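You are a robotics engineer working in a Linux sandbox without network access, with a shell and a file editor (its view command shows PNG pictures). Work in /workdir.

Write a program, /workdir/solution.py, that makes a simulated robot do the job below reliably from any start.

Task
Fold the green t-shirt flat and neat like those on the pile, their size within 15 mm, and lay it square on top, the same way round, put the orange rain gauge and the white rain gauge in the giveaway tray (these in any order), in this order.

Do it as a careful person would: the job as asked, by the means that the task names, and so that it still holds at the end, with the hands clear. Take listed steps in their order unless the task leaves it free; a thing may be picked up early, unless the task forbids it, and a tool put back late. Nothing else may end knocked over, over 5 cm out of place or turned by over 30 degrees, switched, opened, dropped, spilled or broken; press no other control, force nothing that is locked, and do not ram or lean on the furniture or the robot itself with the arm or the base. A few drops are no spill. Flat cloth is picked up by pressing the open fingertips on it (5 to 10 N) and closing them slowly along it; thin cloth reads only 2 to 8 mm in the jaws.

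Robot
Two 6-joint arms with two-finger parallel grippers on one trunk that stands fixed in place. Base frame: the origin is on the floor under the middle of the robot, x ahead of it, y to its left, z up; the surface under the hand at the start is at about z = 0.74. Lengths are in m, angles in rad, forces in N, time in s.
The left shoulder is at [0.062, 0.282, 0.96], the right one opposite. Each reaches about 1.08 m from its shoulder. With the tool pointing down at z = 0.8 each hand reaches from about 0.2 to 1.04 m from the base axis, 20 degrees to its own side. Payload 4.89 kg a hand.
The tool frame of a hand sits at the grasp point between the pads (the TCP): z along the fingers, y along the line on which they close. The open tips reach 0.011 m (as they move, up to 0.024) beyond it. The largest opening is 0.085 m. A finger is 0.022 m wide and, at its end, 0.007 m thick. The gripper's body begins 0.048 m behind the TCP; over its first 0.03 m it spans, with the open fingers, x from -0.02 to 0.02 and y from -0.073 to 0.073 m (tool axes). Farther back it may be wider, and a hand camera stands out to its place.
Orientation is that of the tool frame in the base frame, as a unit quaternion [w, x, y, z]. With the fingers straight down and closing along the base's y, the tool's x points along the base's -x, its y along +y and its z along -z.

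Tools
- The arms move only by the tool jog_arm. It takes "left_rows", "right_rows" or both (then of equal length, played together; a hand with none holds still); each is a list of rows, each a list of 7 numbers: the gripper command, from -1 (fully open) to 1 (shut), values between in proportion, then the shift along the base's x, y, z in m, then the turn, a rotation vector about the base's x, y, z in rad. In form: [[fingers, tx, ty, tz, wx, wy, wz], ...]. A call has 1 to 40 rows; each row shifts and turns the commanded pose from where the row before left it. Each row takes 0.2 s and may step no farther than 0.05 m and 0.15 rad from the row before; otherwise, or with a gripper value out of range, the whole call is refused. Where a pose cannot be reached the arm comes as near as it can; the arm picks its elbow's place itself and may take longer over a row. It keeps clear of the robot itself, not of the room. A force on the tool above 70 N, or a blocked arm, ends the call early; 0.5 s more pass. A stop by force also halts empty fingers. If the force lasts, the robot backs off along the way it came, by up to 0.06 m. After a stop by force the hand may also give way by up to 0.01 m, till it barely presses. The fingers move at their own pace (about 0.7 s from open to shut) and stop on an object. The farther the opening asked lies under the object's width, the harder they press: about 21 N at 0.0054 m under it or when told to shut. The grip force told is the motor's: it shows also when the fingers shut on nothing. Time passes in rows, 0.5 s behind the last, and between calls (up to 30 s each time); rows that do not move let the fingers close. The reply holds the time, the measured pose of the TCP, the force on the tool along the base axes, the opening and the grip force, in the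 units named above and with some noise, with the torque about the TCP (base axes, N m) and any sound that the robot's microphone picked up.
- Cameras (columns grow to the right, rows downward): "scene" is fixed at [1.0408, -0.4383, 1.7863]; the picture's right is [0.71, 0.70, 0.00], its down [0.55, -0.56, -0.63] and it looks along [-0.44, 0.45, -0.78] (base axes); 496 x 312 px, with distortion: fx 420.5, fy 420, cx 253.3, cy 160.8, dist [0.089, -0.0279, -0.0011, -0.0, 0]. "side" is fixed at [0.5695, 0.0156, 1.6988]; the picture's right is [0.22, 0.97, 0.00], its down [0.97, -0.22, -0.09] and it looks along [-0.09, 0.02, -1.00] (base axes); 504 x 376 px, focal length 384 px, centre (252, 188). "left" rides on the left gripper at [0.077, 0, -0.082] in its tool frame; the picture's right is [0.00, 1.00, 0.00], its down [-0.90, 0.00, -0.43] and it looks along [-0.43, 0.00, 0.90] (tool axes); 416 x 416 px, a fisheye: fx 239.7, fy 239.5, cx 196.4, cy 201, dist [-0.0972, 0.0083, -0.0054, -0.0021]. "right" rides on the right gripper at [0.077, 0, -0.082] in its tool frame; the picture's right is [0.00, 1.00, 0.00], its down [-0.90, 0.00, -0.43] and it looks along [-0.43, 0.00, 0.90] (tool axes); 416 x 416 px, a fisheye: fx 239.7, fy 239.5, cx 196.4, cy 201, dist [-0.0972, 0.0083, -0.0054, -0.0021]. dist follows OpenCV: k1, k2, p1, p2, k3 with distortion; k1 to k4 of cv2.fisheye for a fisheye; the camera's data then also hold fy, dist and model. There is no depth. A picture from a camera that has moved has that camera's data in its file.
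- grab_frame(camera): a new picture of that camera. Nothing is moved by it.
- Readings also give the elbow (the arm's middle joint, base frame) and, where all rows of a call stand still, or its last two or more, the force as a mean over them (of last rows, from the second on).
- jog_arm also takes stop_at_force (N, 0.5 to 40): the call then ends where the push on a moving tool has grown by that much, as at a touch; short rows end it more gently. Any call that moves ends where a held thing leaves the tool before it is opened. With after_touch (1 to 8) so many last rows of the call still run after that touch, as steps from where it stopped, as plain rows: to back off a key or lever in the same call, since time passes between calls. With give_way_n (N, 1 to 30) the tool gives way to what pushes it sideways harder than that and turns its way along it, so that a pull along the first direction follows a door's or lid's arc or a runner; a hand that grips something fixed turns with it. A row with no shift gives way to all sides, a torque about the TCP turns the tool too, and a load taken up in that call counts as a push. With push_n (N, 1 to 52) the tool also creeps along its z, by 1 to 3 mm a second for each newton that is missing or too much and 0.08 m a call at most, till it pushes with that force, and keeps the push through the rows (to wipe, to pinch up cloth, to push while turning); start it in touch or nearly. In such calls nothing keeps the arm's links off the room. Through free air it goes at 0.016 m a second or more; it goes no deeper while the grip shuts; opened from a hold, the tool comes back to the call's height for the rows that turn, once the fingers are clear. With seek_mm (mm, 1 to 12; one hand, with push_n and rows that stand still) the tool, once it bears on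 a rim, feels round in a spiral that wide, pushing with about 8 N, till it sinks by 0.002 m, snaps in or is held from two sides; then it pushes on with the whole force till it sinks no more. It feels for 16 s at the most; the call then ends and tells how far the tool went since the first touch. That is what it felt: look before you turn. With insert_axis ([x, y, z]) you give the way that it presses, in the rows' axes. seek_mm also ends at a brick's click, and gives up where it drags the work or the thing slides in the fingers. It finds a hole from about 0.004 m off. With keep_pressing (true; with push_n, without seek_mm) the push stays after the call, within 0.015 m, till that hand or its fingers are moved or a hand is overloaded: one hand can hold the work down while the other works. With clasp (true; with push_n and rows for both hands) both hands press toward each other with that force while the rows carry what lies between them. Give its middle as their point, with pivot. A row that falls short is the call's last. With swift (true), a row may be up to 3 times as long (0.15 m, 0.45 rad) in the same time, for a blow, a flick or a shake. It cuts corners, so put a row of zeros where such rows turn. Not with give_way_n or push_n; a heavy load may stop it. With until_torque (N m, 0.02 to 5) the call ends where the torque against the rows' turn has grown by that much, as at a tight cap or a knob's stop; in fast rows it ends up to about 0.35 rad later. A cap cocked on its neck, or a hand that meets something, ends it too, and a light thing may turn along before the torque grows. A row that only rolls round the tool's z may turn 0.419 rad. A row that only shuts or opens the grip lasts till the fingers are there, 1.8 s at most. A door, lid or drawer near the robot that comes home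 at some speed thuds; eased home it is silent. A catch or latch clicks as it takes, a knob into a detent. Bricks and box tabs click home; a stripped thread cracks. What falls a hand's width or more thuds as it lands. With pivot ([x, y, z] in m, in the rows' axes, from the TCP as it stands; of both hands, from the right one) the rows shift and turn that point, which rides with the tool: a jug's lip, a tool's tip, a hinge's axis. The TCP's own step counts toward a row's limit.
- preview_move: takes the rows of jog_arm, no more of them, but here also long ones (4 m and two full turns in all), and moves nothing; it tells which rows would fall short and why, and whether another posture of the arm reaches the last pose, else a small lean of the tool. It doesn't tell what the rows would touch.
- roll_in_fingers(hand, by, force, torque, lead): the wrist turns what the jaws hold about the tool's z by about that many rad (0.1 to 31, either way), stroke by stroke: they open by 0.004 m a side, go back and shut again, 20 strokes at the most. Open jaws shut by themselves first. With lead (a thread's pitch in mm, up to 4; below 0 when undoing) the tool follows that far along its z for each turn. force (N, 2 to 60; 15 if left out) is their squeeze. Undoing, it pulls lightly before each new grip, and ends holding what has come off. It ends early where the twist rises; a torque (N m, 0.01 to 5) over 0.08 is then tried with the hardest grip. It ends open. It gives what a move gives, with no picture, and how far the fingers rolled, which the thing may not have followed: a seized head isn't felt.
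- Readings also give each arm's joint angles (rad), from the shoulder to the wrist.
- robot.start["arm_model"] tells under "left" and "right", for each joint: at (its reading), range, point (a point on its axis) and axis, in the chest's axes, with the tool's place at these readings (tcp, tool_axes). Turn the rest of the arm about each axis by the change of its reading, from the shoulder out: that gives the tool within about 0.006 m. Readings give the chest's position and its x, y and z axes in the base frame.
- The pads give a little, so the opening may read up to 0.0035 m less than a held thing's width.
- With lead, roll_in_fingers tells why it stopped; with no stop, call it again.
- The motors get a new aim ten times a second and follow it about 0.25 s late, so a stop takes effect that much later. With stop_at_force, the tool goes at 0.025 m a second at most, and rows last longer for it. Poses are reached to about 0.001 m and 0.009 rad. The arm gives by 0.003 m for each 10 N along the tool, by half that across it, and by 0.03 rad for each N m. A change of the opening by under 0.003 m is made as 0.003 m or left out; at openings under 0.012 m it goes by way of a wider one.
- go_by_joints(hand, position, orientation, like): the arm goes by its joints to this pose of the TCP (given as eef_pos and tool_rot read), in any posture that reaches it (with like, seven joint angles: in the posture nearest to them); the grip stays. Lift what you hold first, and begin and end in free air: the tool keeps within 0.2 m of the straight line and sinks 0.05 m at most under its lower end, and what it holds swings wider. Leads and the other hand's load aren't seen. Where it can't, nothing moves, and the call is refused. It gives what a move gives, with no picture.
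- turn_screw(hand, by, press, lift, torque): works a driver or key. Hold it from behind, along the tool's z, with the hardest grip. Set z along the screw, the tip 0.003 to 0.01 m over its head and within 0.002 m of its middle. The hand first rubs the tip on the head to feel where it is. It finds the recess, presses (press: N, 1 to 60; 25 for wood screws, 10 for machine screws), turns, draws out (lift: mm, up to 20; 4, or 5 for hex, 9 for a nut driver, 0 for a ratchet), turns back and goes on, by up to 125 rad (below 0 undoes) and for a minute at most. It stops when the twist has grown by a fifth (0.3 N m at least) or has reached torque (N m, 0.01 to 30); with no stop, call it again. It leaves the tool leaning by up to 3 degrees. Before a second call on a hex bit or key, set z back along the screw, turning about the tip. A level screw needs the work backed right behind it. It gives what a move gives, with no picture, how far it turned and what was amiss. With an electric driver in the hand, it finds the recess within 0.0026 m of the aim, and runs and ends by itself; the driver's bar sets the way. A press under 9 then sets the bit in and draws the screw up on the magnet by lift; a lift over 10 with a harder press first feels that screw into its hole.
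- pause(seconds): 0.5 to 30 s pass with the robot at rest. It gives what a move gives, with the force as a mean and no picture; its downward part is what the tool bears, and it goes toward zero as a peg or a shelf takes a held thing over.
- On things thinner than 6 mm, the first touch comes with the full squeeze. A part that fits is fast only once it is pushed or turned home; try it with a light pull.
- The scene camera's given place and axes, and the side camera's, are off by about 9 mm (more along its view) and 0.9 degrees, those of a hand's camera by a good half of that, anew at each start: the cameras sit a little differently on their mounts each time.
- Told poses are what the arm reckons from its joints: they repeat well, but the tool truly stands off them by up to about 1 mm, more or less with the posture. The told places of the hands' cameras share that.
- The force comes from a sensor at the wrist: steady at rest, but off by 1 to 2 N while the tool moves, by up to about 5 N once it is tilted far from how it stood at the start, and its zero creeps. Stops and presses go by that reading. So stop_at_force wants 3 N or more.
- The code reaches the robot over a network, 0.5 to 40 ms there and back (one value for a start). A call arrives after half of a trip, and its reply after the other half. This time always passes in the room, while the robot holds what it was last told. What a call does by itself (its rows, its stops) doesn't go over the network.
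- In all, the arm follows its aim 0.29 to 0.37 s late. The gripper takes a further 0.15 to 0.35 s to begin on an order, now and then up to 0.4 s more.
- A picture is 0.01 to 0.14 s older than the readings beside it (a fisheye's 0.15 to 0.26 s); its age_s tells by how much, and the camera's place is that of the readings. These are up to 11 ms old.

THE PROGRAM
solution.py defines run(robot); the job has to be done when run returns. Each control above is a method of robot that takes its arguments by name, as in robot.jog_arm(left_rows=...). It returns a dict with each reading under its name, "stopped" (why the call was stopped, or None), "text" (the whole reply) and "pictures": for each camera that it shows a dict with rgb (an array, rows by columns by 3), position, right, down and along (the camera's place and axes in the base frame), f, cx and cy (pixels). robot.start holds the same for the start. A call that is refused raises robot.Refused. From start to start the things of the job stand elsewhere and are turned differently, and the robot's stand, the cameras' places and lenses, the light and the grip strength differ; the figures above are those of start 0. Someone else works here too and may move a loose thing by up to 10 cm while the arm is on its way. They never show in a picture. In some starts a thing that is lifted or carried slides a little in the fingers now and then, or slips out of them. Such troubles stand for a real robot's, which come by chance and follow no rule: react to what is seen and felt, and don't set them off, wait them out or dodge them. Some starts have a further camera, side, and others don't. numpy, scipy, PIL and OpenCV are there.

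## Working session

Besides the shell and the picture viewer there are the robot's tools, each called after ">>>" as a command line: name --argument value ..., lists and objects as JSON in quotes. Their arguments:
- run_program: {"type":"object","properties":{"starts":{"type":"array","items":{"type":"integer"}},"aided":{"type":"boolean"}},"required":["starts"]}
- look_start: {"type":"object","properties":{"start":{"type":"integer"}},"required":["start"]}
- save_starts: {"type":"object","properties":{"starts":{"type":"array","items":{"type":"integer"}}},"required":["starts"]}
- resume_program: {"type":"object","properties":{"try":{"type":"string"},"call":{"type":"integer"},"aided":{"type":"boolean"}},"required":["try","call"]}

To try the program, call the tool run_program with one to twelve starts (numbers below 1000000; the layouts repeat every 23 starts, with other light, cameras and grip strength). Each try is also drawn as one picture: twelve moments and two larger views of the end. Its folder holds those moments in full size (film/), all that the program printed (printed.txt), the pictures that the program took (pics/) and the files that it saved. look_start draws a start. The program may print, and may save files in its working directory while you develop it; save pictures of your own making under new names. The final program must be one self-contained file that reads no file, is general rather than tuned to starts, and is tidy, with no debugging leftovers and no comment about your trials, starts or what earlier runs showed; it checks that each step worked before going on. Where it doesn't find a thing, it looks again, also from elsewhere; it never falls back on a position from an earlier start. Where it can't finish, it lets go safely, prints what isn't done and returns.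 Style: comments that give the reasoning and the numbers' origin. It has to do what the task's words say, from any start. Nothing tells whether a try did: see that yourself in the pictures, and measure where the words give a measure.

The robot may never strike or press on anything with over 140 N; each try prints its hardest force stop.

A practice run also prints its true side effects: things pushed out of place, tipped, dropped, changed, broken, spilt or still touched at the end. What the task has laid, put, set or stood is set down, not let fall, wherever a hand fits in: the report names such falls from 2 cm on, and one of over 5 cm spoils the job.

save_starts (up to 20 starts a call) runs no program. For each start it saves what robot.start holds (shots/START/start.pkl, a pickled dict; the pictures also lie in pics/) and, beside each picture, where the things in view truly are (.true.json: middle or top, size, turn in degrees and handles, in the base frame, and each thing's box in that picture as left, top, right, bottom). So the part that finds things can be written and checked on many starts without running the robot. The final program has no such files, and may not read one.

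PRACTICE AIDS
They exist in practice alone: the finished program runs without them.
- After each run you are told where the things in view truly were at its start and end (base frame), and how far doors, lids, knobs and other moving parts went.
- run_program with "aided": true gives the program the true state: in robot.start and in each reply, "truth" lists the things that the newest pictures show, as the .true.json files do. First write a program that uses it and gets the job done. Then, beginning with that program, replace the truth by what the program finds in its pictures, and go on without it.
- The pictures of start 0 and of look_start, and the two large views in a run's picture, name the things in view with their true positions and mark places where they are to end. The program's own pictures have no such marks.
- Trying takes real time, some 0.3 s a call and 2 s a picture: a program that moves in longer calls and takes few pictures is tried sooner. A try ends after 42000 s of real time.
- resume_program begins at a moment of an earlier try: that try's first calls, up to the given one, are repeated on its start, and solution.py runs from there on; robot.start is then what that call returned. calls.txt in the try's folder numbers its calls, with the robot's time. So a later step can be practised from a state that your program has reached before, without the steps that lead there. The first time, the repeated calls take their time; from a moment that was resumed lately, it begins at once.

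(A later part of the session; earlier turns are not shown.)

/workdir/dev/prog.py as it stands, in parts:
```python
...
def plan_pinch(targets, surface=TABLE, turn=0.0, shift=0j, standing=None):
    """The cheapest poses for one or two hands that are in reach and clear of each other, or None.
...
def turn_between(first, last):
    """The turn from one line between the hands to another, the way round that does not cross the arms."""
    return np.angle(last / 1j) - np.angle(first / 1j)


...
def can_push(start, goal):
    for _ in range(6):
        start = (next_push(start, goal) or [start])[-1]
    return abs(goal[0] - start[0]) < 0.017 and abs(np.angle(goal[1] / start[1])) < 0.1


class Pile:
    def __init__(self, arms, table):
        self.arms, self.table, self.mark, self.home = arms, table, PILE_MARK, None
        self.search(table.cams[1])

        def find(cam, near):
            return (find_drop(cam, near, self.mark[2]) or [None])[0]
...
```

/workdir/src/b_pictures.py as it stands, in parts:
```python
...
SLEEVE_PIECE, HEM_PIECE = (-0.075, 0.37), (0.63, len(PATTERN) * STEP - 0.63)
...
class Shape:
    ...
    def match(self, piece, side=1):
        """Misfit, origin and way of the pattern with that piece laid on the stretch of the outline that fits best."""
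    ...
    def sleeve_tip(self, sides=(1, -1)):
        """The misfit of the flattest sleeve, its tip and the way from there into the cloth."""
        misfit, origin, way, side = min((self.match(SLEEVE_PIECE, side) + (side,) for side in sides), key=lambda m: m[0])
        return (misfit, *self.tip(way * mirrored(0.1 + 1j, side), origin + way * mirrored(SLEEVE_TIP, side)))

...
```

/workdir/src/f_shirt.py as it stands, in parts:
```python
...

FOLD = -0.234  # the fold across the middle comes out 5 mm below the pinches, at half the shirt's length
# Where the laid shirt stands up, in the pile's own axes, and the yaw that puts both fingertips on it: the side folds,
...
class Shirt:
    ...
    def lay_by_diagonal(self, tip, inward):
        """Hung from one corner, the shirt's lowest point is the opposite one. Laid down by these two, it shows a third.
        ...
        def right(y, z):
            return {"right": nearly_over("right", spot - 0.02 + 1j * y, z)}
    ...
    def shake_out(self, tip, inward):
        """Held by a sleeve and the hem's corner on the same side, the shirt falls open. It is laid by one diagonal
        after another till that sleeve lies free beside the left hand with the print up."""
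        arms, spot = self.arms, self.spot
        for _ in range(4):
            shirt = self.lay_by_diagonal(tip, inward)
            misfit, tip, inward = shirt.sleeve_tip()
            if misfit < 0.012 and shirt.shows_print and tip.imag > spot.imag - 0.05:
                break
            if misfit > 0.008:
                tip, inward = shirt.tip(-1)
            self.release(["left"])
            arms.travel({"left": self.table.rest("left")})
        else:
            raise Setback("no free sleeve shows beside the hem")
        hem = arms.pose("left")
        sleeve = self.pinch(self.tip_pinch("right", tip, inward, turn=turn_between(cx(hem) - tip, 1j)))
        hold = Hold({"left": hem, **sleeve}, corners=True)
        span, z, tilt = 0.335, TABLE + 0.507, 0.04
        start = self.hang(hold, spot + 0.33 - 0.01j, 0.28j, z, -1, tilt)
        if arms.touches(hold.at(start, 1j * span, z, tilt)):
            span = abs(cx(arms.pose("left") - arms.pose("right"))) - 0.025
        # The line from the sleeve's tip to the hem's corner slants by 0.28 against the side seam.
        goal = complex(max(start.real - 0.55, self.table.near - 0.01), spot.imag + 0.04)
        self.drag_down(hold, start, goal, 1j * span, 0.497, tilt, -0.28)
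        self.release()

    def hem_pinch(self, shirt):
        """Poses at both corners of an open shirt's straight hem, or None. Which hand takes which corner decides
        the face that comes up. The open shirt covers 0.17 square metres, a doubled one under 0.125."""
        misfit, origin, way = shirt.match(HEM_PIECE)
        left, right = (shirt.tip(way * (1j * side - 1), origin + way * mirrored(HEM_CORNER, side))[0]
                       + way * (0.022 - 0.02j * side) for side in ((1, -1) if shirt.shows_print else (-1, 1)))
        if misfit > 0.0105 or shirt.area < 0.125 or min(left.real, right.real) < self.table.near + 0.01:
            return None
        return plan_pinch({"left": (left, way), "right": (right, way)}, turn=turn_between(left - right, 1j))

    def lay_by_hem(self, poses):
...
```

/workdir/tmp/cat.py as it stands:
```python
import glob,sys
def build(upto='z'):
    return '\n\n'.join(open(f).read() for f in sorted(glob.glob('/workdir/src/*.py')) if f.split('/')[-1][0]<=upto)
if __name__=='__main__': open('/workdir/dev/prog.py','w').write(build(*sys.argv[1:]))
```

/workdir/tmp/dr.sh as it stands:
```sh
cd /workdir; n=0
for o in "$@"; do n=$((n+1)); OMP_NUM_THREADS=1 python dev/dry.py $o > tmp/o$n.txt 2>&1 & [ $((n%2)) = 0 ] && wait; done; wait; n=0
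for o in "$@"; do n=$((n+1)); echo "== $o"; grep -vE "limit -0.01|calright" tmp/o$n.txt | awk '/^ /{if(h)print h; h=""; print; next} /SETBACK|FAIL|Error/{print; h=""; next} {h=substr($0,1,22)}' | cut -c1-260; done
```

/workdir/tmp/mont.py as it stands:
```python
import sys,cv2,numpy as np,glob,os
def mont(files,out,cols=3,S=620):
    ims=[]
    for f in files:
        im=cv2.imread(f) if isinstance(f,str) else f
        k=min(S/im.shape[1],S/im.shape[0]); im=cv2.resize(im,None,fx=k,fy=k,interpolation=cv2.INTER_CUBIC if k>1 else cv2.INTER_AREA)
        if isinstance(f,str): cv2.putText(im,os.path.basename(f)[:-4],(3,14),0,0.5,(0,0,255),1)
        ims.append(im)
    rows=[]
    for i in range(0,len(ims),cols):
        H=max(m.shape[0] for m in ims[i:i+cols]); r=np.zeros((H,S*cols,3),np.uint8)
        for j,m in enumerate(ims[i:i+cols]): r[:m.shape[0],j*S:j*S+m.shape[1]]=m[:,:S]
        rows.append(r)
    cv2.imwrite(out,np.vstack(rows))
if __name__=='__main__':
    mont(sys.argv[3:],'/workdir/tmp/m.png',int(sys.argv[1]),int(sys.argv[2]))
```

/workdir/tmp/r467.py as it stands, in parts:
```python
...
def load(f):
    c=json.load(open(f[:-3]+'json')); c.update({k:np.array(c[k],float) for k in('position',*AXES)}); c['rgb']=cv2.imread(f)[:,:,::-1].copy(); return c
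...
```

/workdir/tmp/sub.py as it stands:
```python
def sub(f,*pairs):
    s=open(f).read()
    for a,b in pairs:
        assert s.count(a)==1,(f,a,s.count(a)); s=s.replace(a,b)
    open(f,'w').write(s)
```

View /workdir/tmp/m2.png

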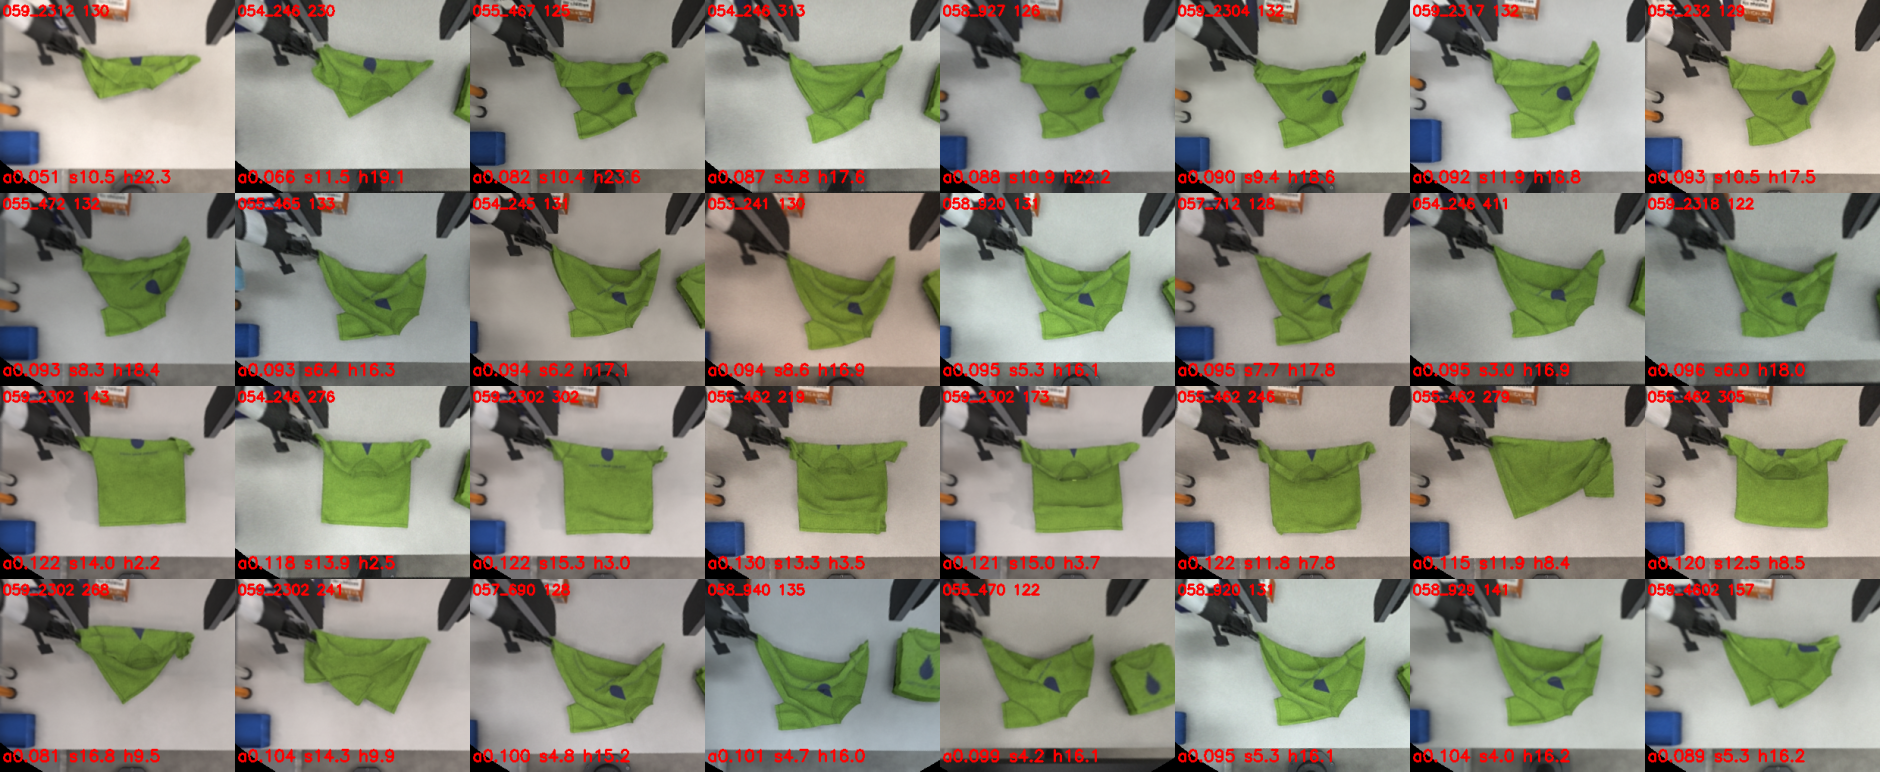

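```bash
cd /workdir && cat > tmp/e2.py <<'EOF'
import sys; sys.path.insert(0,'/workdir/tmp')
from sub import sub
sub('/workdir/src/f_shirt.py',
('''        for _ in range(4):
            shirt = self.lay_by_diagonal(tip, inward)
            misfit, tip, inward = shirt.sleeve_tip()
            if misfit < 0.012 and shirt.shows_print and tip.imag > spot.imag - 0.05:
                break
            if misfit > 0.008:
                tip, inward = shirt.tip(-1)
''','''        for _ in range(6):
            shirt = self.lay_by_diagonal(tip, inward)
            misfit, tip, inward = shirt.sleeve_tip()
            if shirt.match(HEM_PIECE)[0] < min(misfit, 0.009):
                # Both sleeves were held, so the whole hem shows; its corner is next.
                tip, inward = shirt.tip(-1 - 1j)
            elif misfit < 0.012 and shirt.shows_print and tip.imag > spot.imag - 0.05 and shirt.area > 0.44 * OPEN_AREA:
                break
            elif misfit > 0.008:
                tip, inward = shirt.tip(-1)
'''),
('''        the face that comes up. The open shirt covers 0.17 square metres, a doubled one under 0.125."""
''','''        the face that comes up, but the arms must not cross for it."""
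'''),
('''        if misfit > 0.0105 or shirt.area < 0.125 or min(left.real, right.real) < self.table.near + 0.01:
            return None
        return plan_pinch({"left": (left, way), "right": (right, way)}, turn=turn_between(left - right, 1j))
''','''        turn, on_table = turn_between(left - right, 1j), min(left.real, right.real) > self.table.near + 0.01
        if misfit > 0.0105 or shirt.area < 0.735 * OPEN_AREA or abs(turn) > 2.2 or not on_table:
            return None
        return plan_pinch({"left": (left, way), "right": (right, way)}, turn=turn)
'''),
('''FOLD = -0.234 ''','''OPEN_AREA = 0.17  # square metres; doubled, the shirt covers half to 0.7 of that, and twisted to a rope a third
FOLD = -0.234 '''))
EOF
python tmp/e2.py && python tmp/cat.py && bash tmp/dr.sh "" "flaw=1 again=1" "hem=1" 2>&1 | tail -70
```

```text
== 
10 | 0.2 | OK | t=233 
       gap 0.022 halve:1447>fold_half:1417>release:1243
20 | 0.6 | OK | t=248 
       gap 0.021 halve:1447>fold_half:1417>release:1243
== flaw=1 again=1
2 | 0.55 | OK | t=449 
       pile -0.075 take_off_pile:1560>pinch:1226>travel:669
5 | 0.6 | OK | t=443 c
       pile 0.005 take_off_pile:1560>pinch:1226>travel:669
10 | 0.2 | OK | t=388 
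       gap 0.022 halve:1447>fold_half:1417>release:1243
17 | 0.25 | OK | t=440
       pile -0.0 take_off_pile:1560>pinch:1226>travel:669
19 | 0.65 | OK | t=455
       pile -0.075 take_off_pile:1560>pinch:1226>travel:669
20 | 0.6 | OK | t=421 
       gap 0.021 halve:1447>fold_half:1417>release:1243
22 | 0.55 | OK | t=450
       pile -0.075 take_off_pile:1560>pinch:1226>travel:669
== hem=1
10 | 0.2 | OK | t=249 
       gap 0.022 halve:1447>fold_half:1417>release:1243
```

```bash
cd /workdir && python - <<'EOF'
import pickle
R=pickle.load(open('tmp/lays.pkl','rb'))
for D,n,acc,a,m,hm,v in R:
    new='hem' if hm<min(m,0.009) else 'acc' if acc and a>0.44*0.17 else 'go'
    if new=='hem' or (new=='acc')!=acc: print(D,n,acc,new,round(a,3),round(m,4),round(hm,4))
print(sorted(round(r[5],4) for r in R if r[2])[:5])
EOF
cp dev/prog.py solution.py && cp solution.py old/solution060.py && python -c "import solution" && awk 'length>125' solution.py | wc -l
```

```text
054_start246 230 True go 0.066 0.0115 0.0191
054_start246 276 False hem 0.118 0.0139 0.0025
055_start462 219 False hem 0.13 0.0133 0.0035
055_start462 246 True hem 0.122 0.0118 0.0078
055_start462 279 False hem 0.115 0.0119 0.0084
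055_start462 305 False hem 0.12 0.0125 0.0085
059_start2302 143 False hem 0.122 0.014 0.0022
059_start2302 173 False hem 0.121 0.015 0.0037
059_start2302 302 False hem 0.122 0.0153 0.003
059_start2312 130 True go 0.051 0.0105 0.0223
[np.float64(0.0078), np.float64(0.0152), np.float64(0.016), np.float64(0.0161), np.float64(0.0161)]
0
```

>>> run_program --starts '[6900,6901,6902,6903,6907,6908,6909,6911,6912,6913,6914,6915]'

```text
start 6900: the program ran to its end; ended at 379 s after 256 calls; force stops 0; side effects: none; picture: runs/060_start6900/film.png
truly, at the start (base frame, m): green t-shirt middle [0.683, -0.087, 0.766], its own corners (two of the hem, then the upper outer ends) [[0.625, -0.099, 0.746], [0.659, -0.058, 0.742], [0.687, -0.122, 0.741], [0.709, 0.057, 0.747]], the middle of its top edge [0.73, -0.057, 0.742], 21% lying open; orange rain gauge middle [0.677, 0.161, 0.788], turned 152.0 degrees; giveaway tray top [0.5, 0.247, 0.744], turned -96.0 degrees; white rain gauge middle [0.75, 0.267, 0.788], turned 128.0 degrees; giveaway tray middle [0.5, 0.247, 0.76], turned -96.0 degrees; folded green t-shirt middle [0.652, -0.527, 0.792], turned -67.0 degrees; folded green t-shirt middle [0.655, -0.521, 0.771], turned -66.0 degrees
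truly, at the end (base frame, m): green t-shirt middle [0.645, -0.524, 0.811], its own corners (two of the hem, then the upper outer ends) [[0.742, -0.427, 0.806], [0.741, -0.503, 0.804], [0.656, -0.478, 0.803], [0.678, -0.553, 0.811]], the middle of its top edge [0.756, -0.466, 0.806], 30% lying open; orange rain gauge middle [0.406, 0.235, 0.792], turned -70.0 degrees; giveaway tray top [0.423, 0.267, 0.744], turned -118.0 degrees; white rain gauge middle [0.442, 0.299, 0.792], turned -170.0 degrees; folded green t-shirt middle [0.654, -0.523, 0.792], turned -66.0 degrees; folded green t-shirt middle [0.657, -0.518, 0.771], turned -65.0 degrees; folded green t-shirt middle [0.656, -0.524, 0.75], turned -67.0 degrees; giveaway tray middle [0.423, 0.267, 0.76], turned -118.0 degrees
The folded shirt measures 0.254 by 0.222 m.
The shirt is on the pile and both gauges are in the tray.

start 6901: the program ran to its end; ended at 360 s after 249 calls; force stops 0; side effects: none; picture: runs/060_start6901/film.png
truly, at the start (base frame, m): green t-shirt middle [0.564, -0.247, 0.766], its own corners (two of the hem, then the upper outer ends) [[0.516, -0.283, 0.746], [0.53, -0.231, 0.742], [0.581, -0.277, 0.741], [0.526, -0.106, 0.747]], the middle of its top edge [0.593, -0.2, 0.742], 20% lying open; orange rain gauge middle [0.585, 0.081, 0.788], turned 155.0 degrees; giveaway tray top [0.419, 0.156, 0.744], turned -102.0 degrees; white rain gauge middle [0.734, 0.2, 0.788], turned -2.0 degrees; giveaway tray middle [0.419, 0.156, 0.76], turned -102.0 degrees; brochure box middle [0.945, 0.27, 0.785], turned -86.0 degrees
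truly, at the end (base frame, m): green t-shirt middle [0.503, -0.615, 0.811], its own corners (two of the hem, then the upper outer ends) [[0.628, -0.57, 0.804], [0.608, -0.632, 0.804], [0.53, -0.578, 0.804], [0.521, -0.655, 0.812]], the middle of its top edge [0.63, -0.613, 0.808], 30% lying open; orange rain gauge middle [0.413, 0.12, 0.792], turned -67.0 degrees; giveaway tray top [0.42, 0.156, 0.744], turned -102.0 degrees; white rain gauge middle [0.428, 0.193, 0.792], turned 75.0 degrees; folded green t-shirt middle [0.509, -0.613, 0.792], turned -92.0 degrees; folded green t-shirt middle [0.514, -0.609, 0.771], turned -91.0 degrees; folded green t-shirt middle [0.509, -0.616, 0.75], turned -94.0 degrees; giveaway tray middle [0.42, 0.156, 0.76], turned -102.0 degrees
Once more: the fingers did not get round the white gauge
The folded shirt measures 0.257 by 0.222 m.
Once more: the load slipped out of the fingers
The shirt is on the pile and both gauges are in the tray.

start 6902: the program ran to its end; ended at 438 s after 261 calls; force stops 0; side effects: none; picture: runs/060_start6902/film.png
truly, at the start (base frame, m): green t-shirt middle [0.826, -0.377, 0.766], its own corners (two of the hem, then the upper outer ends) [[0.784, -0.419, 0.746], [0.791, -0.365, 0.742], [0.848, -0.404, 0.741], [0.771, -0.242, 0.747]], the middle of its top edge [0.849, -0.326, 0.742], 20% lying open; orange rain gauge middle [0.942, 0.064, 0.788], turned -45.0 degrees; giveaway tray top [0.768, 0.021, 0.744], turned -89.0 degrees; white rain gauge middle [0.899, -0.088, 0.788], turned -13.0 degrees; giveaway tray middle [0.768, 0.021, 0.76], turned -89.0 degrees
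truly, at the end (base frame, m): green t-shirt middle [0.846, -0.686, 0.811], its own corners (two of the hem, then the upper outer ends) [[0.976, -0.689, 0.804], [0.919, -0.732, 0.804], [0.895, -0.662, 0.803], [0.86, -0.717, 0.813]], the middle of its top edge [0.962, -0.746, 0.803], 30% lying open; orange rain gauge middle [0.769, -0.013, 0.792], turned -133.0 degrees; giveaway tray top [0.768, 0.023, 0.744], turned -88.0 degrees; white rain gauge middle [0.768, 0.062, 0.792], turned -101.0 degrees; folded green t-shirt middle [0.857, -0.691, 0.792], turned -118.0 degrees; folded green t-shirt middle [0.862, -0.687, 0.771], turned -116.0 degrees; folded green t-shirt middle [0.857, -0.69, 0.75], turned -118.0 degrees
Once more: the shirt hung short, so it was not held by a corner
The folded shirt measures 0.256 by 0.222 m.
The shirt is on the pile and both gauges are in the tray.

start 6903: the program ran to its end; ended at 366 s after 237 calls; force stops 0; side effects: none; picture: runs/060_start6903/film.png
truly, at the start (base frame, m): green t-shirt middle [0.64, -0.207, 0.766], its own corners (two of the hem, then the upper outer ends) [[0.592, -0.243, 0.746], [0.606, -0.191, 0.742], [0.658, -0.236, 0.741], [0.601, -0.066, 0.747]], the middle of its top edge [0.669, -0.159, 0.742], 20% lying open; orange rain gauge middle [0.77, 0.05, 0.788], turned -114.0 degrees; giveaway tray top [0.523, 0.135, 0.744], turned -73.0 degrees; white rain gauge middle [0.667, 0.138, 0.788], turned 42.0 degrees; giveaway tray middle [0.523, 0.135, 0.76], turned -73.0 degrees
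truly, at the end (base frame, m): green t-shirt middle [0.638, -0.694, 0.811], its own corners (two of the hem, then the upper outer ends) [[0.729, -0.609, 0.804], [0.728, -0.665, 0.804], [0.638, -0.645, 0.803], [0.671, -0.723, 0.811]], the middle of its top edge [0.75, -0.635, 0.807], 29% lying open; orange rain gauge middle [0.534, 0.099, 0.792], turned 174.0 degrees; giveaway tray top [0.522, 0.135, 0.744], turned -72.0 degrees; white rain gauge middle [0.511, 0.171, 0.792], turned -33.0 degrees; folded green t-shirt middle [0.645, -0.693, 0.792], turned -63.0 degrees; folded green t-shirt middle [0.648, -0.687, 0.771], turned -62.0 degrees; folded green t-shirt middle [0.647, -0.694, 0.75], turned -64.0 degrees; giveaway tray middle [0.522, 0.135, 0.76], turned -72.0 degrees
The folded shirt measures 0.255 by 0.217 m.
The shirt is on the pile and both gauges are in the tray.

start 6907: the program ran to its end; ended at 339 s after 224 calls; force stops 0; side effects: none; picture: runs/060_start6907/film.png
truly, at the start (base frame, m): green t-shirt middle [0.602, -0.242, 0.766], its own corners (two of the hem, then the upper outer ends) [[0.559, -0.283, 0.746], [0.567, -0.23, 0.742], [0.623, -0.27, 0.741], [0.55, -0.106, 0.747]], the middle of its top edge [0.626, -0.192, 0.742], 20% lying open; orange rain gauge middle [0.621, 0.075, 0.788], turned 48.0 degrees; giveaway tray top [0.47, 0.036, 0.744], turned -98.0 degrees; white rain gauge middle [0.797, 0.162, 0.788], turned 124.0 degrees; folded green t-shirt middle [0.596, -0.582, 0.792], turned -110.0 degrees; folded green t-shirt middle [0.602, -0.582, 0.771], turned -109.0 degrees; folded green t-shirt middle [0.594, -0.583, 0.75], turned -112.0 degrees; giveaway tray middle [0.47, 0.036,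 0.76], turned -98.0 degrees
truly, at the end (base frame, m): green t-shirt middle [0.59, -0.579, 0.811], its own corners (two of the hem, then the upper outer ends) [[0.735, -0.557, 0.796], [0.681, -0.619, 0.804], [0.617, -0.544, 0.803], [0.6, -0.621, 0.813]], the middle of its top edge [0.7, -0.619, 0.81], 30% lying open; orange rain gauge middle [0.466, 0.0, 0.792], turned 130.0 degrees; giveaway tray top [0.47, 0.038, 0.744], turned -98.0 degrees; white rain gauge middle [0.477, 0.075, 0.792], turned -154.0 degrees; folded green t-shirt middle [0.598, -0.582, 0.792], turned -109.0 degrees; folded green t-shirt middle [0.603, -0.582, 0.771], turned -108.0 degrees; folded green t-shirt middle [0.598, -0.584, 0.75], turned -110.0 degrees
The folded shirt measures 0.251 by 0.221 m.
The shirt is on the pile and both gauges are in the tray.

start 6908: the program ran to its end; ended at 342 s after 237 calls; force stops 0; side effects: none; picture: runs/060_start6908/film.png
truly, at the start (base frame, m): green t-shirt middle [0.48, -0.209, 0.766], its own corners (two of the hem, then the upper outer ends) [[0.425, -0.232, 0.746], [0.451, -0.185, 0.742], [0.489, -0.243, 0.741], [0.479, -0.063, 0.747]], the middle of its top edge [0.52, -0.171, 0.742], 20% lying open; orange rain gauge middle [0.666, -0.016, 0.788], turned -6.0 degrees; giveaway tray top [0.501, 0.221, 0.744], turned 179.0 degrees; white rain gauge middle [0.566, -0.039, 0.788], turned 158.0 degrees; giveaway tray middle [0.501, 0.221, 0.76], turned 179.0 degrees; brochure box middle [0.845, 0.27, 0.785], turned -86.0 degrees; sticker box middle [0.845, 0.05, 0.765], turned -97.0 degrees
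truly, at the end (base frame, m): green t-shirt middle [0.462, -0.725, 0.811], its own corners (two of the hem, then the upper outer ends) [[0.557, -0.649, 0.804], [0.563, -0.703, 0.804], [0.474, -0.676, 0.803], [0.479, -0.751, 0.813]], the middle of its top edge [0.575, -0.664, 0.806], 30% lying open; orange rain gauge middle [0.468, 0.221, 0.792], turned -5.0 degrees; giveaway tray top [0.502, 0.22, 0.744], turned 179.0 degrees; white rain gauge middle [0.54, 0.218, 0.792], turned 157.0 degrees; giveaway tray middle [0.502, 0.22, 0.76], turned 179.0 degrees; folded green t-shirt middle [0.47, -0.718, 0.792], turned -67.0 degrees; folded green t-shirt middle [0.473, -0.713, 0.771], turned -65.0 degrees; folded green t-shirt middle [0.473, -0.719, 0.75], turned -67.0 degrees
The folded shirt measures 0.251 by 0.219 m.
The shirt is on the pile and both gauges are in the tray.

start 6909: the program ran to its end; ended at 338 s after 225 calls; force stops 0; side effects: none; picture: runs/060_start6909/film.png
truly, at the start (base frame, m): green t-shirt middle [0.645, -0.23, 0.766], its own corners (two of the hem, then the upper outer ends) [[0.587, -0.245, 0.746], [0.619, -0.202, 0.742], [0.65, -0.264, 0.741], [0.663, -0.085, 0.747]], the middle of its top edge [0.689, -0.197, 0.742], 20% lying open; orange rain gauge middle [0.72, 0.089, 0.788], turned 66.0 degrees; giveaway tray top [0.486, 0.093, 0.744], turned -119.0 degrees; white rain gauge middle [0.527, 0.25, 0.788], turned 171.0 degrees; giveaway tray middle [0.486, 0.093, 0.76], turned -119.0 degrees; folded green t-shirt middle [0.573, -0.649, 0.792], turned -74.0 degrees; folded green t-shirt middle [0.578, -0.639, 0.771], turned -73.0 degrees; folded green t-shirt middle [0.575, -0.645, 0.75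], turned -75.0 degrees
truly, at the end (base frame, m): green t-shirt middle [0.571, -0.649, 0.811], its own corners (two of the hem, then the upper outer ends) [[0.674, -0.571, 0.803], [0.674, -0.632, 0.804], [0.586, -0.6, 0.803], [0.599, -0.686, 0.811]], the middle of its top edge [0.691, -0.606, 0.807], 29% lying open; orange rain gauge middle [0.47, 0.06, 0.792], turned 128.0 degrees; giveaway tray top [0.487, 0.094, 0.744], turned -119.0 degrees; white rain gauge middle [0.505, 0.126, 0.792], turned -127.0 degrees; folded green t-shirt middle [0.573, -0.647, 0.792], turned -73.0 degrees; folded green t-shirt middle [0.578, -0.639, 0.771], turned -72.0 degrees; folded green t-shirt middle [0.576, -0.644, 0.75], turned -74.0 degrees; giveaway tray middle [0.487, 0.094, 0.76], turned -119.0 degrees
The folded shirt measures 0.255 by 0.219 m.
The shirt is on the pile and both gauges are in the tray.

start 6911: the program ran to its end; ended at 340 s after 226 calls; force stops 0; side effects: none; picture: runs/060_start6911/film.png
truly, at the start (base frame, m): green t-shirt middle [0.657, -0.221, 0.766], its own corners (two of the hem, then the upper outer ends) [[0.603, -0.247, 0.746], [0.627, -0.199, 0.742], [0.669, -0.254, 0.741], [0.648, -0.075, 0.747]], the middle of its top edge [0.695, -0.18, 0.742], 20% lying open; orange rain gauge middle [0.778, 0.158, 0.788], turned 62.0 degrees; giveaway tray top [0.515, 0.236, 0.744], turned -109.0 degrees; white rain gauge middle [0.672, 0.306, 0.788], turned -33.0 degrees; giveaway tray middle [0.515, 0.236, 0.76], turned -109.0 degrees; folded green t-shirt middle [0.681, -0.502, 0.792], turned -69.0 degrees; folded green t-shirt middle [0.685, -0.496, 0.771], turned -67.0 degrees
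truly, at the end (base frame, m): green t-shirt middle [0.676, -0.499, 0.811], its own corners (two of the hem, then the upper outer ends) [[0.767, -0.413, 0.811], [0.78, -0.483, 0.804], [0.688, -0.455, 0.803], [0.705, -0.528, 0.816]], the middle of its top edge [0.787, -0.443, 0.811], 30% lying open; orange rain gauge middle [0.502, 0.203, 0.792], turned 133.0 degrees; giveaway tray top [0.513, 0.237, 0.744], turned -109.0 degrees; white rain gauge middle [0.525, 0.274, 0.792], turned 37.0 degrees; folded green t-shirt middle [0.681, -0.498, 0.792], turned -67.0 degrees; folded green t-shirt middle [0.685, -0.492, 0.771], turned -66.0 degrees; folded green t-shirt middle [0.683, -0.498, 0.75], turned -68.0 degrees; giveaway tray middle [0.513, 0.237, 0.76], turned -109.0 degrees
The folded shirt measures 0.254 by 0.221 m.
The shirt is on the pile and both gauges are in the tray.

start 6912: the program ran to its end; ended at 523 s after 290 calls; force stops 0; side effects: none; picture: runs/060_start6912/film.png
truly, at the start (base frame, m): green t-shirt middle [0.75, -0.275, 0.766], its own corners (two of the hem, then the upper outer ends) [[0.702, -0.309, 0.746], [0.717, -0.258, 0.742], [0.767, -0.305, 0.741], [0.717, -0.133, 0.747]], the middle of its top edge [0.781, -0.229, 0.742], 20% lying open; orange rain gauge middle [0.811, 0.266, 0.788], turned 112.0 degrees; giveaway tray top [0.607, 0.152, 0.744], turned -80.0 degrees; white rain gauge middle [0.776, -0.007, 0.788], turned 111.0 degrees; giveaway tray middle [0.607, 0.152, 0.76], turned -80.0 degrees
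truly, at the end (base frame, m): green t-shirt middle [0.618, -0.775, 0.811], its own corners (two of the hem, then the upper outer ends) [[0.738, -0.737, 0.804], [0.72, -0.785, 0.804], [0.637, -0.724, 0.803], [0.639, -0.809, 0.811]], the middle of its top edge [0.74, -0.779, 0.808], 29% lying open; orange rain gauge middle [0.615, 0.115, 0.792], turned 34.0 degrees; giveaway tray top [0.607, 0.152, 0.744], turned -79.0 degrees; white rain gauge middle [0.6, 0.189, 0.792], turned 31.0 degrees; giveaway tray middle [0.607, 0.152, 0.76], turned -79.0 degrees; folded green t-shirt middle [0.628, -0.775, 0.792], turned -89.0 degrees; folded green t-shirt middle [0.636, -0.77, 0.771], turned -88.0 degrees; folded green t-shirt middle [0.631, -0.777, 0.75], turned -90.0 degrees
Once more: the shirt hung short, so it was not held by a corner
The folded shirt measures 0.250 by 0.220 m.
The shirt is on the pile and both gauges are in the tray.

start 6913: the program ran to its end; ended at 342 s after 226 calls; force stops 0; side effects: none; picture: runs/060_start6913/film.png
truly, at the start (base frame, m): green t-shirt middle [0.7, -0.139, 0.766], its own corners (two of the hem, then the upper outer ends) [[0.658, -0.181, 0.746], [0.665, -0.128, 0.742], [0.722, -0.166, 0.741], [0.644, -0.004, 0.747]], the middle of its top edge [0.723, -0.088, 0.742], 20% lying open; orange rain gauge middle [0.876, 0.153, 0.788], turned 41.0 degrees; giveaway tray top [0.508, 0.248, 0.744], turned -82.0 degrees; white rain gauge middle [0.783, 0.224, 0.788], turned -50.0 degrees; giveaway tray middle [0.508, 0.248, 0.76], turned -82.0 degrees
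truly, at the end (base frame, m): green t-shirt middle [0.652, -0.489, 0.811], its own corners (two of the hem, then the upper outer ends) [[0.779, -0.473, 0.804], [0.749, -0.542, 0.804], [0.691, -0.455, 0.803], [0.657, -0.535, 0.813]], the middle of its top edge [0.776, -0.509, 0.809], 29% lying open; orange rain gauge middle [0.513, 0.211, 0.792], turned -46.0 degrees; giveaway tray top [0.507, 0.248, 0.744], turned -82.0 degrees; white rain gauge middle [0.502, 0.285, 0.792], turned -132.0 degrees; folded green t-shirt middle [0.656, -0.49, 0.792], turned -102.0 degrees; folded green t-shirt middle [0.66, -0.495, 0.771], turned -101.0 degrees; folded green t-shirt middle [0.655, -0.498, 0.75], turned -104.0 degrees; giveaway tray middle [0.507, 0.248, 0.76], turned -82.0 degrees
The folded shirt measures 0.252 by 0.217 m.
The shirt is on the pile and both gauges are in the tray.

start 6914: the program ran to its end; ended at 348 s after 225 calls; force stops 0; side effects: none; picture: runs/060_start6914/film.png
truly, at the start (base frame, m): green t-shirt middle [0.557, -0.315, 0.766], its own corners (two of the hem, then the upper outer ends) [[0.499, -0.329, 0.746], [0.533, -0.286, 0.742], [0.562, -0.349, 0.741], [0.579, -0.17, 0.747]], the middle of its top edge [0.603, -0.283, 0.742], 21% lying open; orange rain gauge middle [0.699, 0.017, 0.788], turned 21.0 degrees; giveaway tray top [0.472, -0.028, 0.744], turned -143.0 degrees; white rain gauge middle [0.466, 0.199, 0.788], turned 102.0 degrees; giveaway tray middle [0.472, -0.028, 0.76], turned -143.0 degrees; folded green t-shirt middle [0.504, -0.647, 0.792], turned -68.0 degrees; folded green t-shirt middle [0.507, -0.641, 0.771], turned -66.0 degrees; folded green t-shirt middle [0.505,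 -0.647, 0.75], turned -69.0 degrees
truly, at the end (base frame, m): green t-shirt middle [0.504, -0.646, 0.812], its own corners (two of the hem, then the upper outer ends) [[0.595, -0.559, 0.805], [0.599, -0.617, 0.806], [0.509, -0.595, 0.803], [0.541, -0.675, 0.816]], the middle of its top edge [0.617, -0.587, 0.805], 29% lying open; orange rain gauge middle [0.444, -0.048, 0.792], turned 60.0 degrees; giveaway tray top [0.473, -0.026, 0.744], turned -142.0 degrees; white rain gauge middle [0.503, -0.002, 0.792], turned 140.0 degrees; folded green t-shirt middle [0.508, -0.644, 0.792], turned -67.0 degrees; folded green t-shirt middle [0.511, -0.639, 0.771], turned -65.0 degrees; folded green t-shirt middle [0.51, -0.645, 0.75], turned -67.0 degrees
The folded shirt measures 0.254 by 0.219 m.
The shirt is on the pile and both gauges are in the tray.

start 6915: the program ran to its end; ended at 340 s after 227 calls; force stops 0; side effects: none; picture: runs/060_start6915/film.png
truly, at the start (base frame, m): green t-shirt middle [0.662, -0.185, 0.766], its own corners (two of the hem, then the upper outer ends) [[0.61, -0.216, 0.746], [0.63, -0.166, 0.742], [0.676, -0.217, 0.741], [0.64, -0.041, 0.747]], the middle of its top edge [0.696, -0.142, 0.742], 20% lying open; orange rain gauge middle [0.699, 0.237, 0.788], turned -10.0 degrees; giveaway tray top [0.68, 0.097, 0.744], turned 94.0 degrees; white rain gauge middle [0.602, 0.364, 0.788], turned 123.0 degrees; giveaway tray middle [0.68, 0.097, 0.76], turned 94.0 degrees; folded green t-shirt middle [0.676, -0.47, 0.792], turned -62.0 degrees; folded green t-shirt middle [0.678, -0.464, 0.771], turned -61.0 degrees; folded green t-shirt middle [0.677, -0.472, 0.75], turned -64.0 degrees
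truly, at the end (base frame, m): green t-shirt middle [0.671, -0.469, 0.812], its own corners (two of the hem, then the upper outer ends) [[0.759, -0.384, 0.804], [0.765, -0.428, 0.804], [0.674, -0.423, 0.803], [0.704, -0.5, 0.812]], the middle of its top edge [0.779, -0.4, 0.809], 29% lying open; orange rain gauge middle [0.683, 0.064, 0.792], turned -94.0 degrees; giveaway tray top [0.68, 0.1, 0.744], turned 95.0 degrees; white rain gauge middle [0.676, 0.138, 0.792], turned 29.0 degrees; folded green t-shirt middle [0.677, -0.465, 0.792], turned -61.0 degrees; folded green t-shirt middle [0.679, -0.46, 0.771], turned -60.0 degrees; folded green t-shirt middle [0.678, -0.466, 0.75], turned -62.0 degrees
The folded shirt measures 0.256 by 0.217 m.
The shirt is on the pile and both gauges are in the tray.
```

```bash
cd /workdir && python tmp/ev.py 060 6900:0.654:-0.523:-66 6901:0.509:-0.613:-92 6902:0.857:-0.691:-118 6903:0.645:-0.693:-63 6907:0.598:-0.582:-109 6908:0.47:-0.718:-67 6909:0.573:-0.647:-73 6911:0.681:-0.498:-67 6912:0.628:-0.775:-89 6913:0.656:-0.49:-102 6914:0.508:-0.644:-67 6915:0.677:-0.465:-61; cat tmp/ev.py
```

```text
6900 fit 0.15 pile moved 0.004 1.0deg | x -0.125 0.126 y -0.107 0.113 size 0.251 x 0.220 | box 0.250 x 0.221 turn -0.8 fill 0.94 letters 0.6deg
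6901 fit 0.25 pile moved 0.002 1.3deg | x -0.125 0.129 y -0.112 0.109 size 0.254 x 0.221 | box 0.254 x 0.220 turn 0.5 fill 0.94 letters 2.0deg
6902 fit 0.30 pile moved 0.007 -0.8deg | x -0.131 0.123 y -0.108 0.113 size 0.254 x 0.221 | box 0.254 x 0.221 turn 0.0 fill 0.93 letters 0.6deg
6903 fit 0.25 pile moved 0.003 0.4deg | x -0.124 0.130 y -0.106 0.110 size 0.254 x 0.216 | box 0.253 x 0.216 turn -0.4 fill 0.94 letters 0.1deg
6907 fit 0.32 pile moved 0.002 0.9deg | x -0.128 0.122 y -0.109 0.110 size 0.250 x 0.219 | box 0.250 x 0.219 turn -0.1 fill 0.95 letters -0.8deg
6908 fit 0.26 pile moved 0.005 -0.1deg | x -0.125 0.125 y -0.110 0.109 size 0.250 x 0.219 | box 0.250 x 0.219 turn 0.0 fill 0.95 letters 1.5deg
6909 fit 0.22 pile moved 0.003 0.4deg | x -0.122 0.131 y -0.109 0.109 size 0.253 x 0.218 | box 0.253 x 0.218 turn 0.0 fill 0.94 letters 1.1deg
6911 fit 0.21 pile moved 0.003 1.2deg | x -0.127 0.127 y -0.109 0.111 size 0.254 x 0.220 | box 0.254 x 0.220 turn 0.0 fill 0.94 letters 1.1deg
6912 fit 0.14 pile moved 0.004 1.1deg | x -0.126 0.123 y -0.108 0.111 size 0.248 x 0.219 | box 0.247 x 0.220 turn -0.7 fill 0.94 letters -0.3deg
6913 fit 0.37 pile moved 0.007 2.7deg | x -0.121 0.131 y -0.108 0.108 size 0.252 x 0.216 | box 0.252 x 0.216 turn -0.1 fill 0.94 letters 0.6deg
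6914 fit 0.30 pile moved 0.004 -0.0deg | x -0.125 0.131 y -0.107 0.113 size 0.256 x 0.220 | box 0.253 x 0.217 turn 1.7 fill 0.93 letters 3.3deg
6915 fit 0.28 pile moved 0.004 1.0deg | x -0.124 0.130 y -0.107 0.109 size 0.254 x 0.216 | box 0.254 x 0.216 turn 0.0 fill 0.94 letters 1.1deg
"""End state of unaided tries: last right picture from above, against the reported true pile pose. args: RUN start:x:y:yaw ..."""
import os,sys,glob,json,cv2,numpy as np
sys.path[:0]=['/workdir/dev','/workdir/tmp']
from prog import *
from mont import mont
def load(f):
    c=json.load(open(f[:-3]+'json')); c.update({k:np.array(c[k],float) for k in('position',*AXES)}); c['rgb']=cv2.imread(f)[:,:,::-1].copy(); return c
V=[]
for a in sys.argv[2:]:
    s,x,y,yaw=a.split(':'); m=complex(float(x),float(y)); u=turned(np.radians(float(yaw)+90))
    F=sorted(glob.glob('/workdir/runs/%s_start%s/pics/*_right.png'%(sys.argv[1],s)))
    cams=[load(f) for f in F[3:14]]
    err,mark=np.zeros(6),xyz(m+u*PILE_MARK[0],PILE_MARK[2])
    for _ in range(2):
        seen=[(c,find_drop(remounted(c,err),cx(mark),mark[2])) for c in cams]
        err,mark,mis=fit_mount([(c,project(remounted(c,err),xyz(d[0],mark[2]))) for c,d in seen if d],mark)
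    d0=find_drop(remounted(cams[0],err),cx(mark),mark[2]); w0=d0[1]/PILE_MARK[1]; m0=d0[0]-w0*PILE_MARK[0]
    cam=remounted(load(F[-1]),err)
    g=around(0j,0.17,0.001); v=colours(cam,m+u*g.points,float(os.environ.get("Z",0.812))); sh=Shape(g,v,blobs(cloth_mask(v),1)[0]); L=sh.line; k=sh.lettering()
    b=least_box(L,1)
    print(s,'fit %.2f'%mis,'pile moved %.3f %.1fdeg'%(abs(m-m0),np.degrees(np.angle(u/w0))),'| x %.3f %.3f y %.3f %.3f size %.3f x %.3f'%(L.real.min(),L.real.max(),L.imag.min(),L.imag.max(),np.ptp(L.real),np.ptp(L.imag)),'| box %.3f x %.3f turn %.1f'%(b[2].real,b[2].imag,np.degrees(np.angle(b[1]))),'fill %.2f'%(sh.area/b[2].real/b[2].imag),'letters',k and '%.1fdeg'%np.degrees(np.angle(k[1])))
    v=np.clip(v,0,255).astype('u1').copy(); px=lambda z:tuple(int(q) for q in g.index(z)[::-1])
    cv2.rectangle(v,px(.122+.1075j),px(-.122-.1075j),(0,0,255),1); cv2.rectangle(v,px(.137+.1225j),px(-.137-.1225j),(255,0,0),1); cv2.putText(v,s,(3,14),0,0.5,(255,0,0),1)
    f=cv2.imread('/workdir/runs/%s_start%s/film.png'%(sys.argv[1],s))
    V.append(np.vstack([cv2.resize(v[:,:,::-1],(480,480),interpolation=cv2.INTER_CUBIC),cv2.resize(f[600:,:640],(480,300),interpolation=cv2.INTER_AREA)]))
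V+=[V[0]*0]*(-len(V)%3)
cv2.imwrite('/workdir/tmp/m.png',np.vstack([np.hstack(V[i:i+3]) for i in range(0,len(V),3)]))
```

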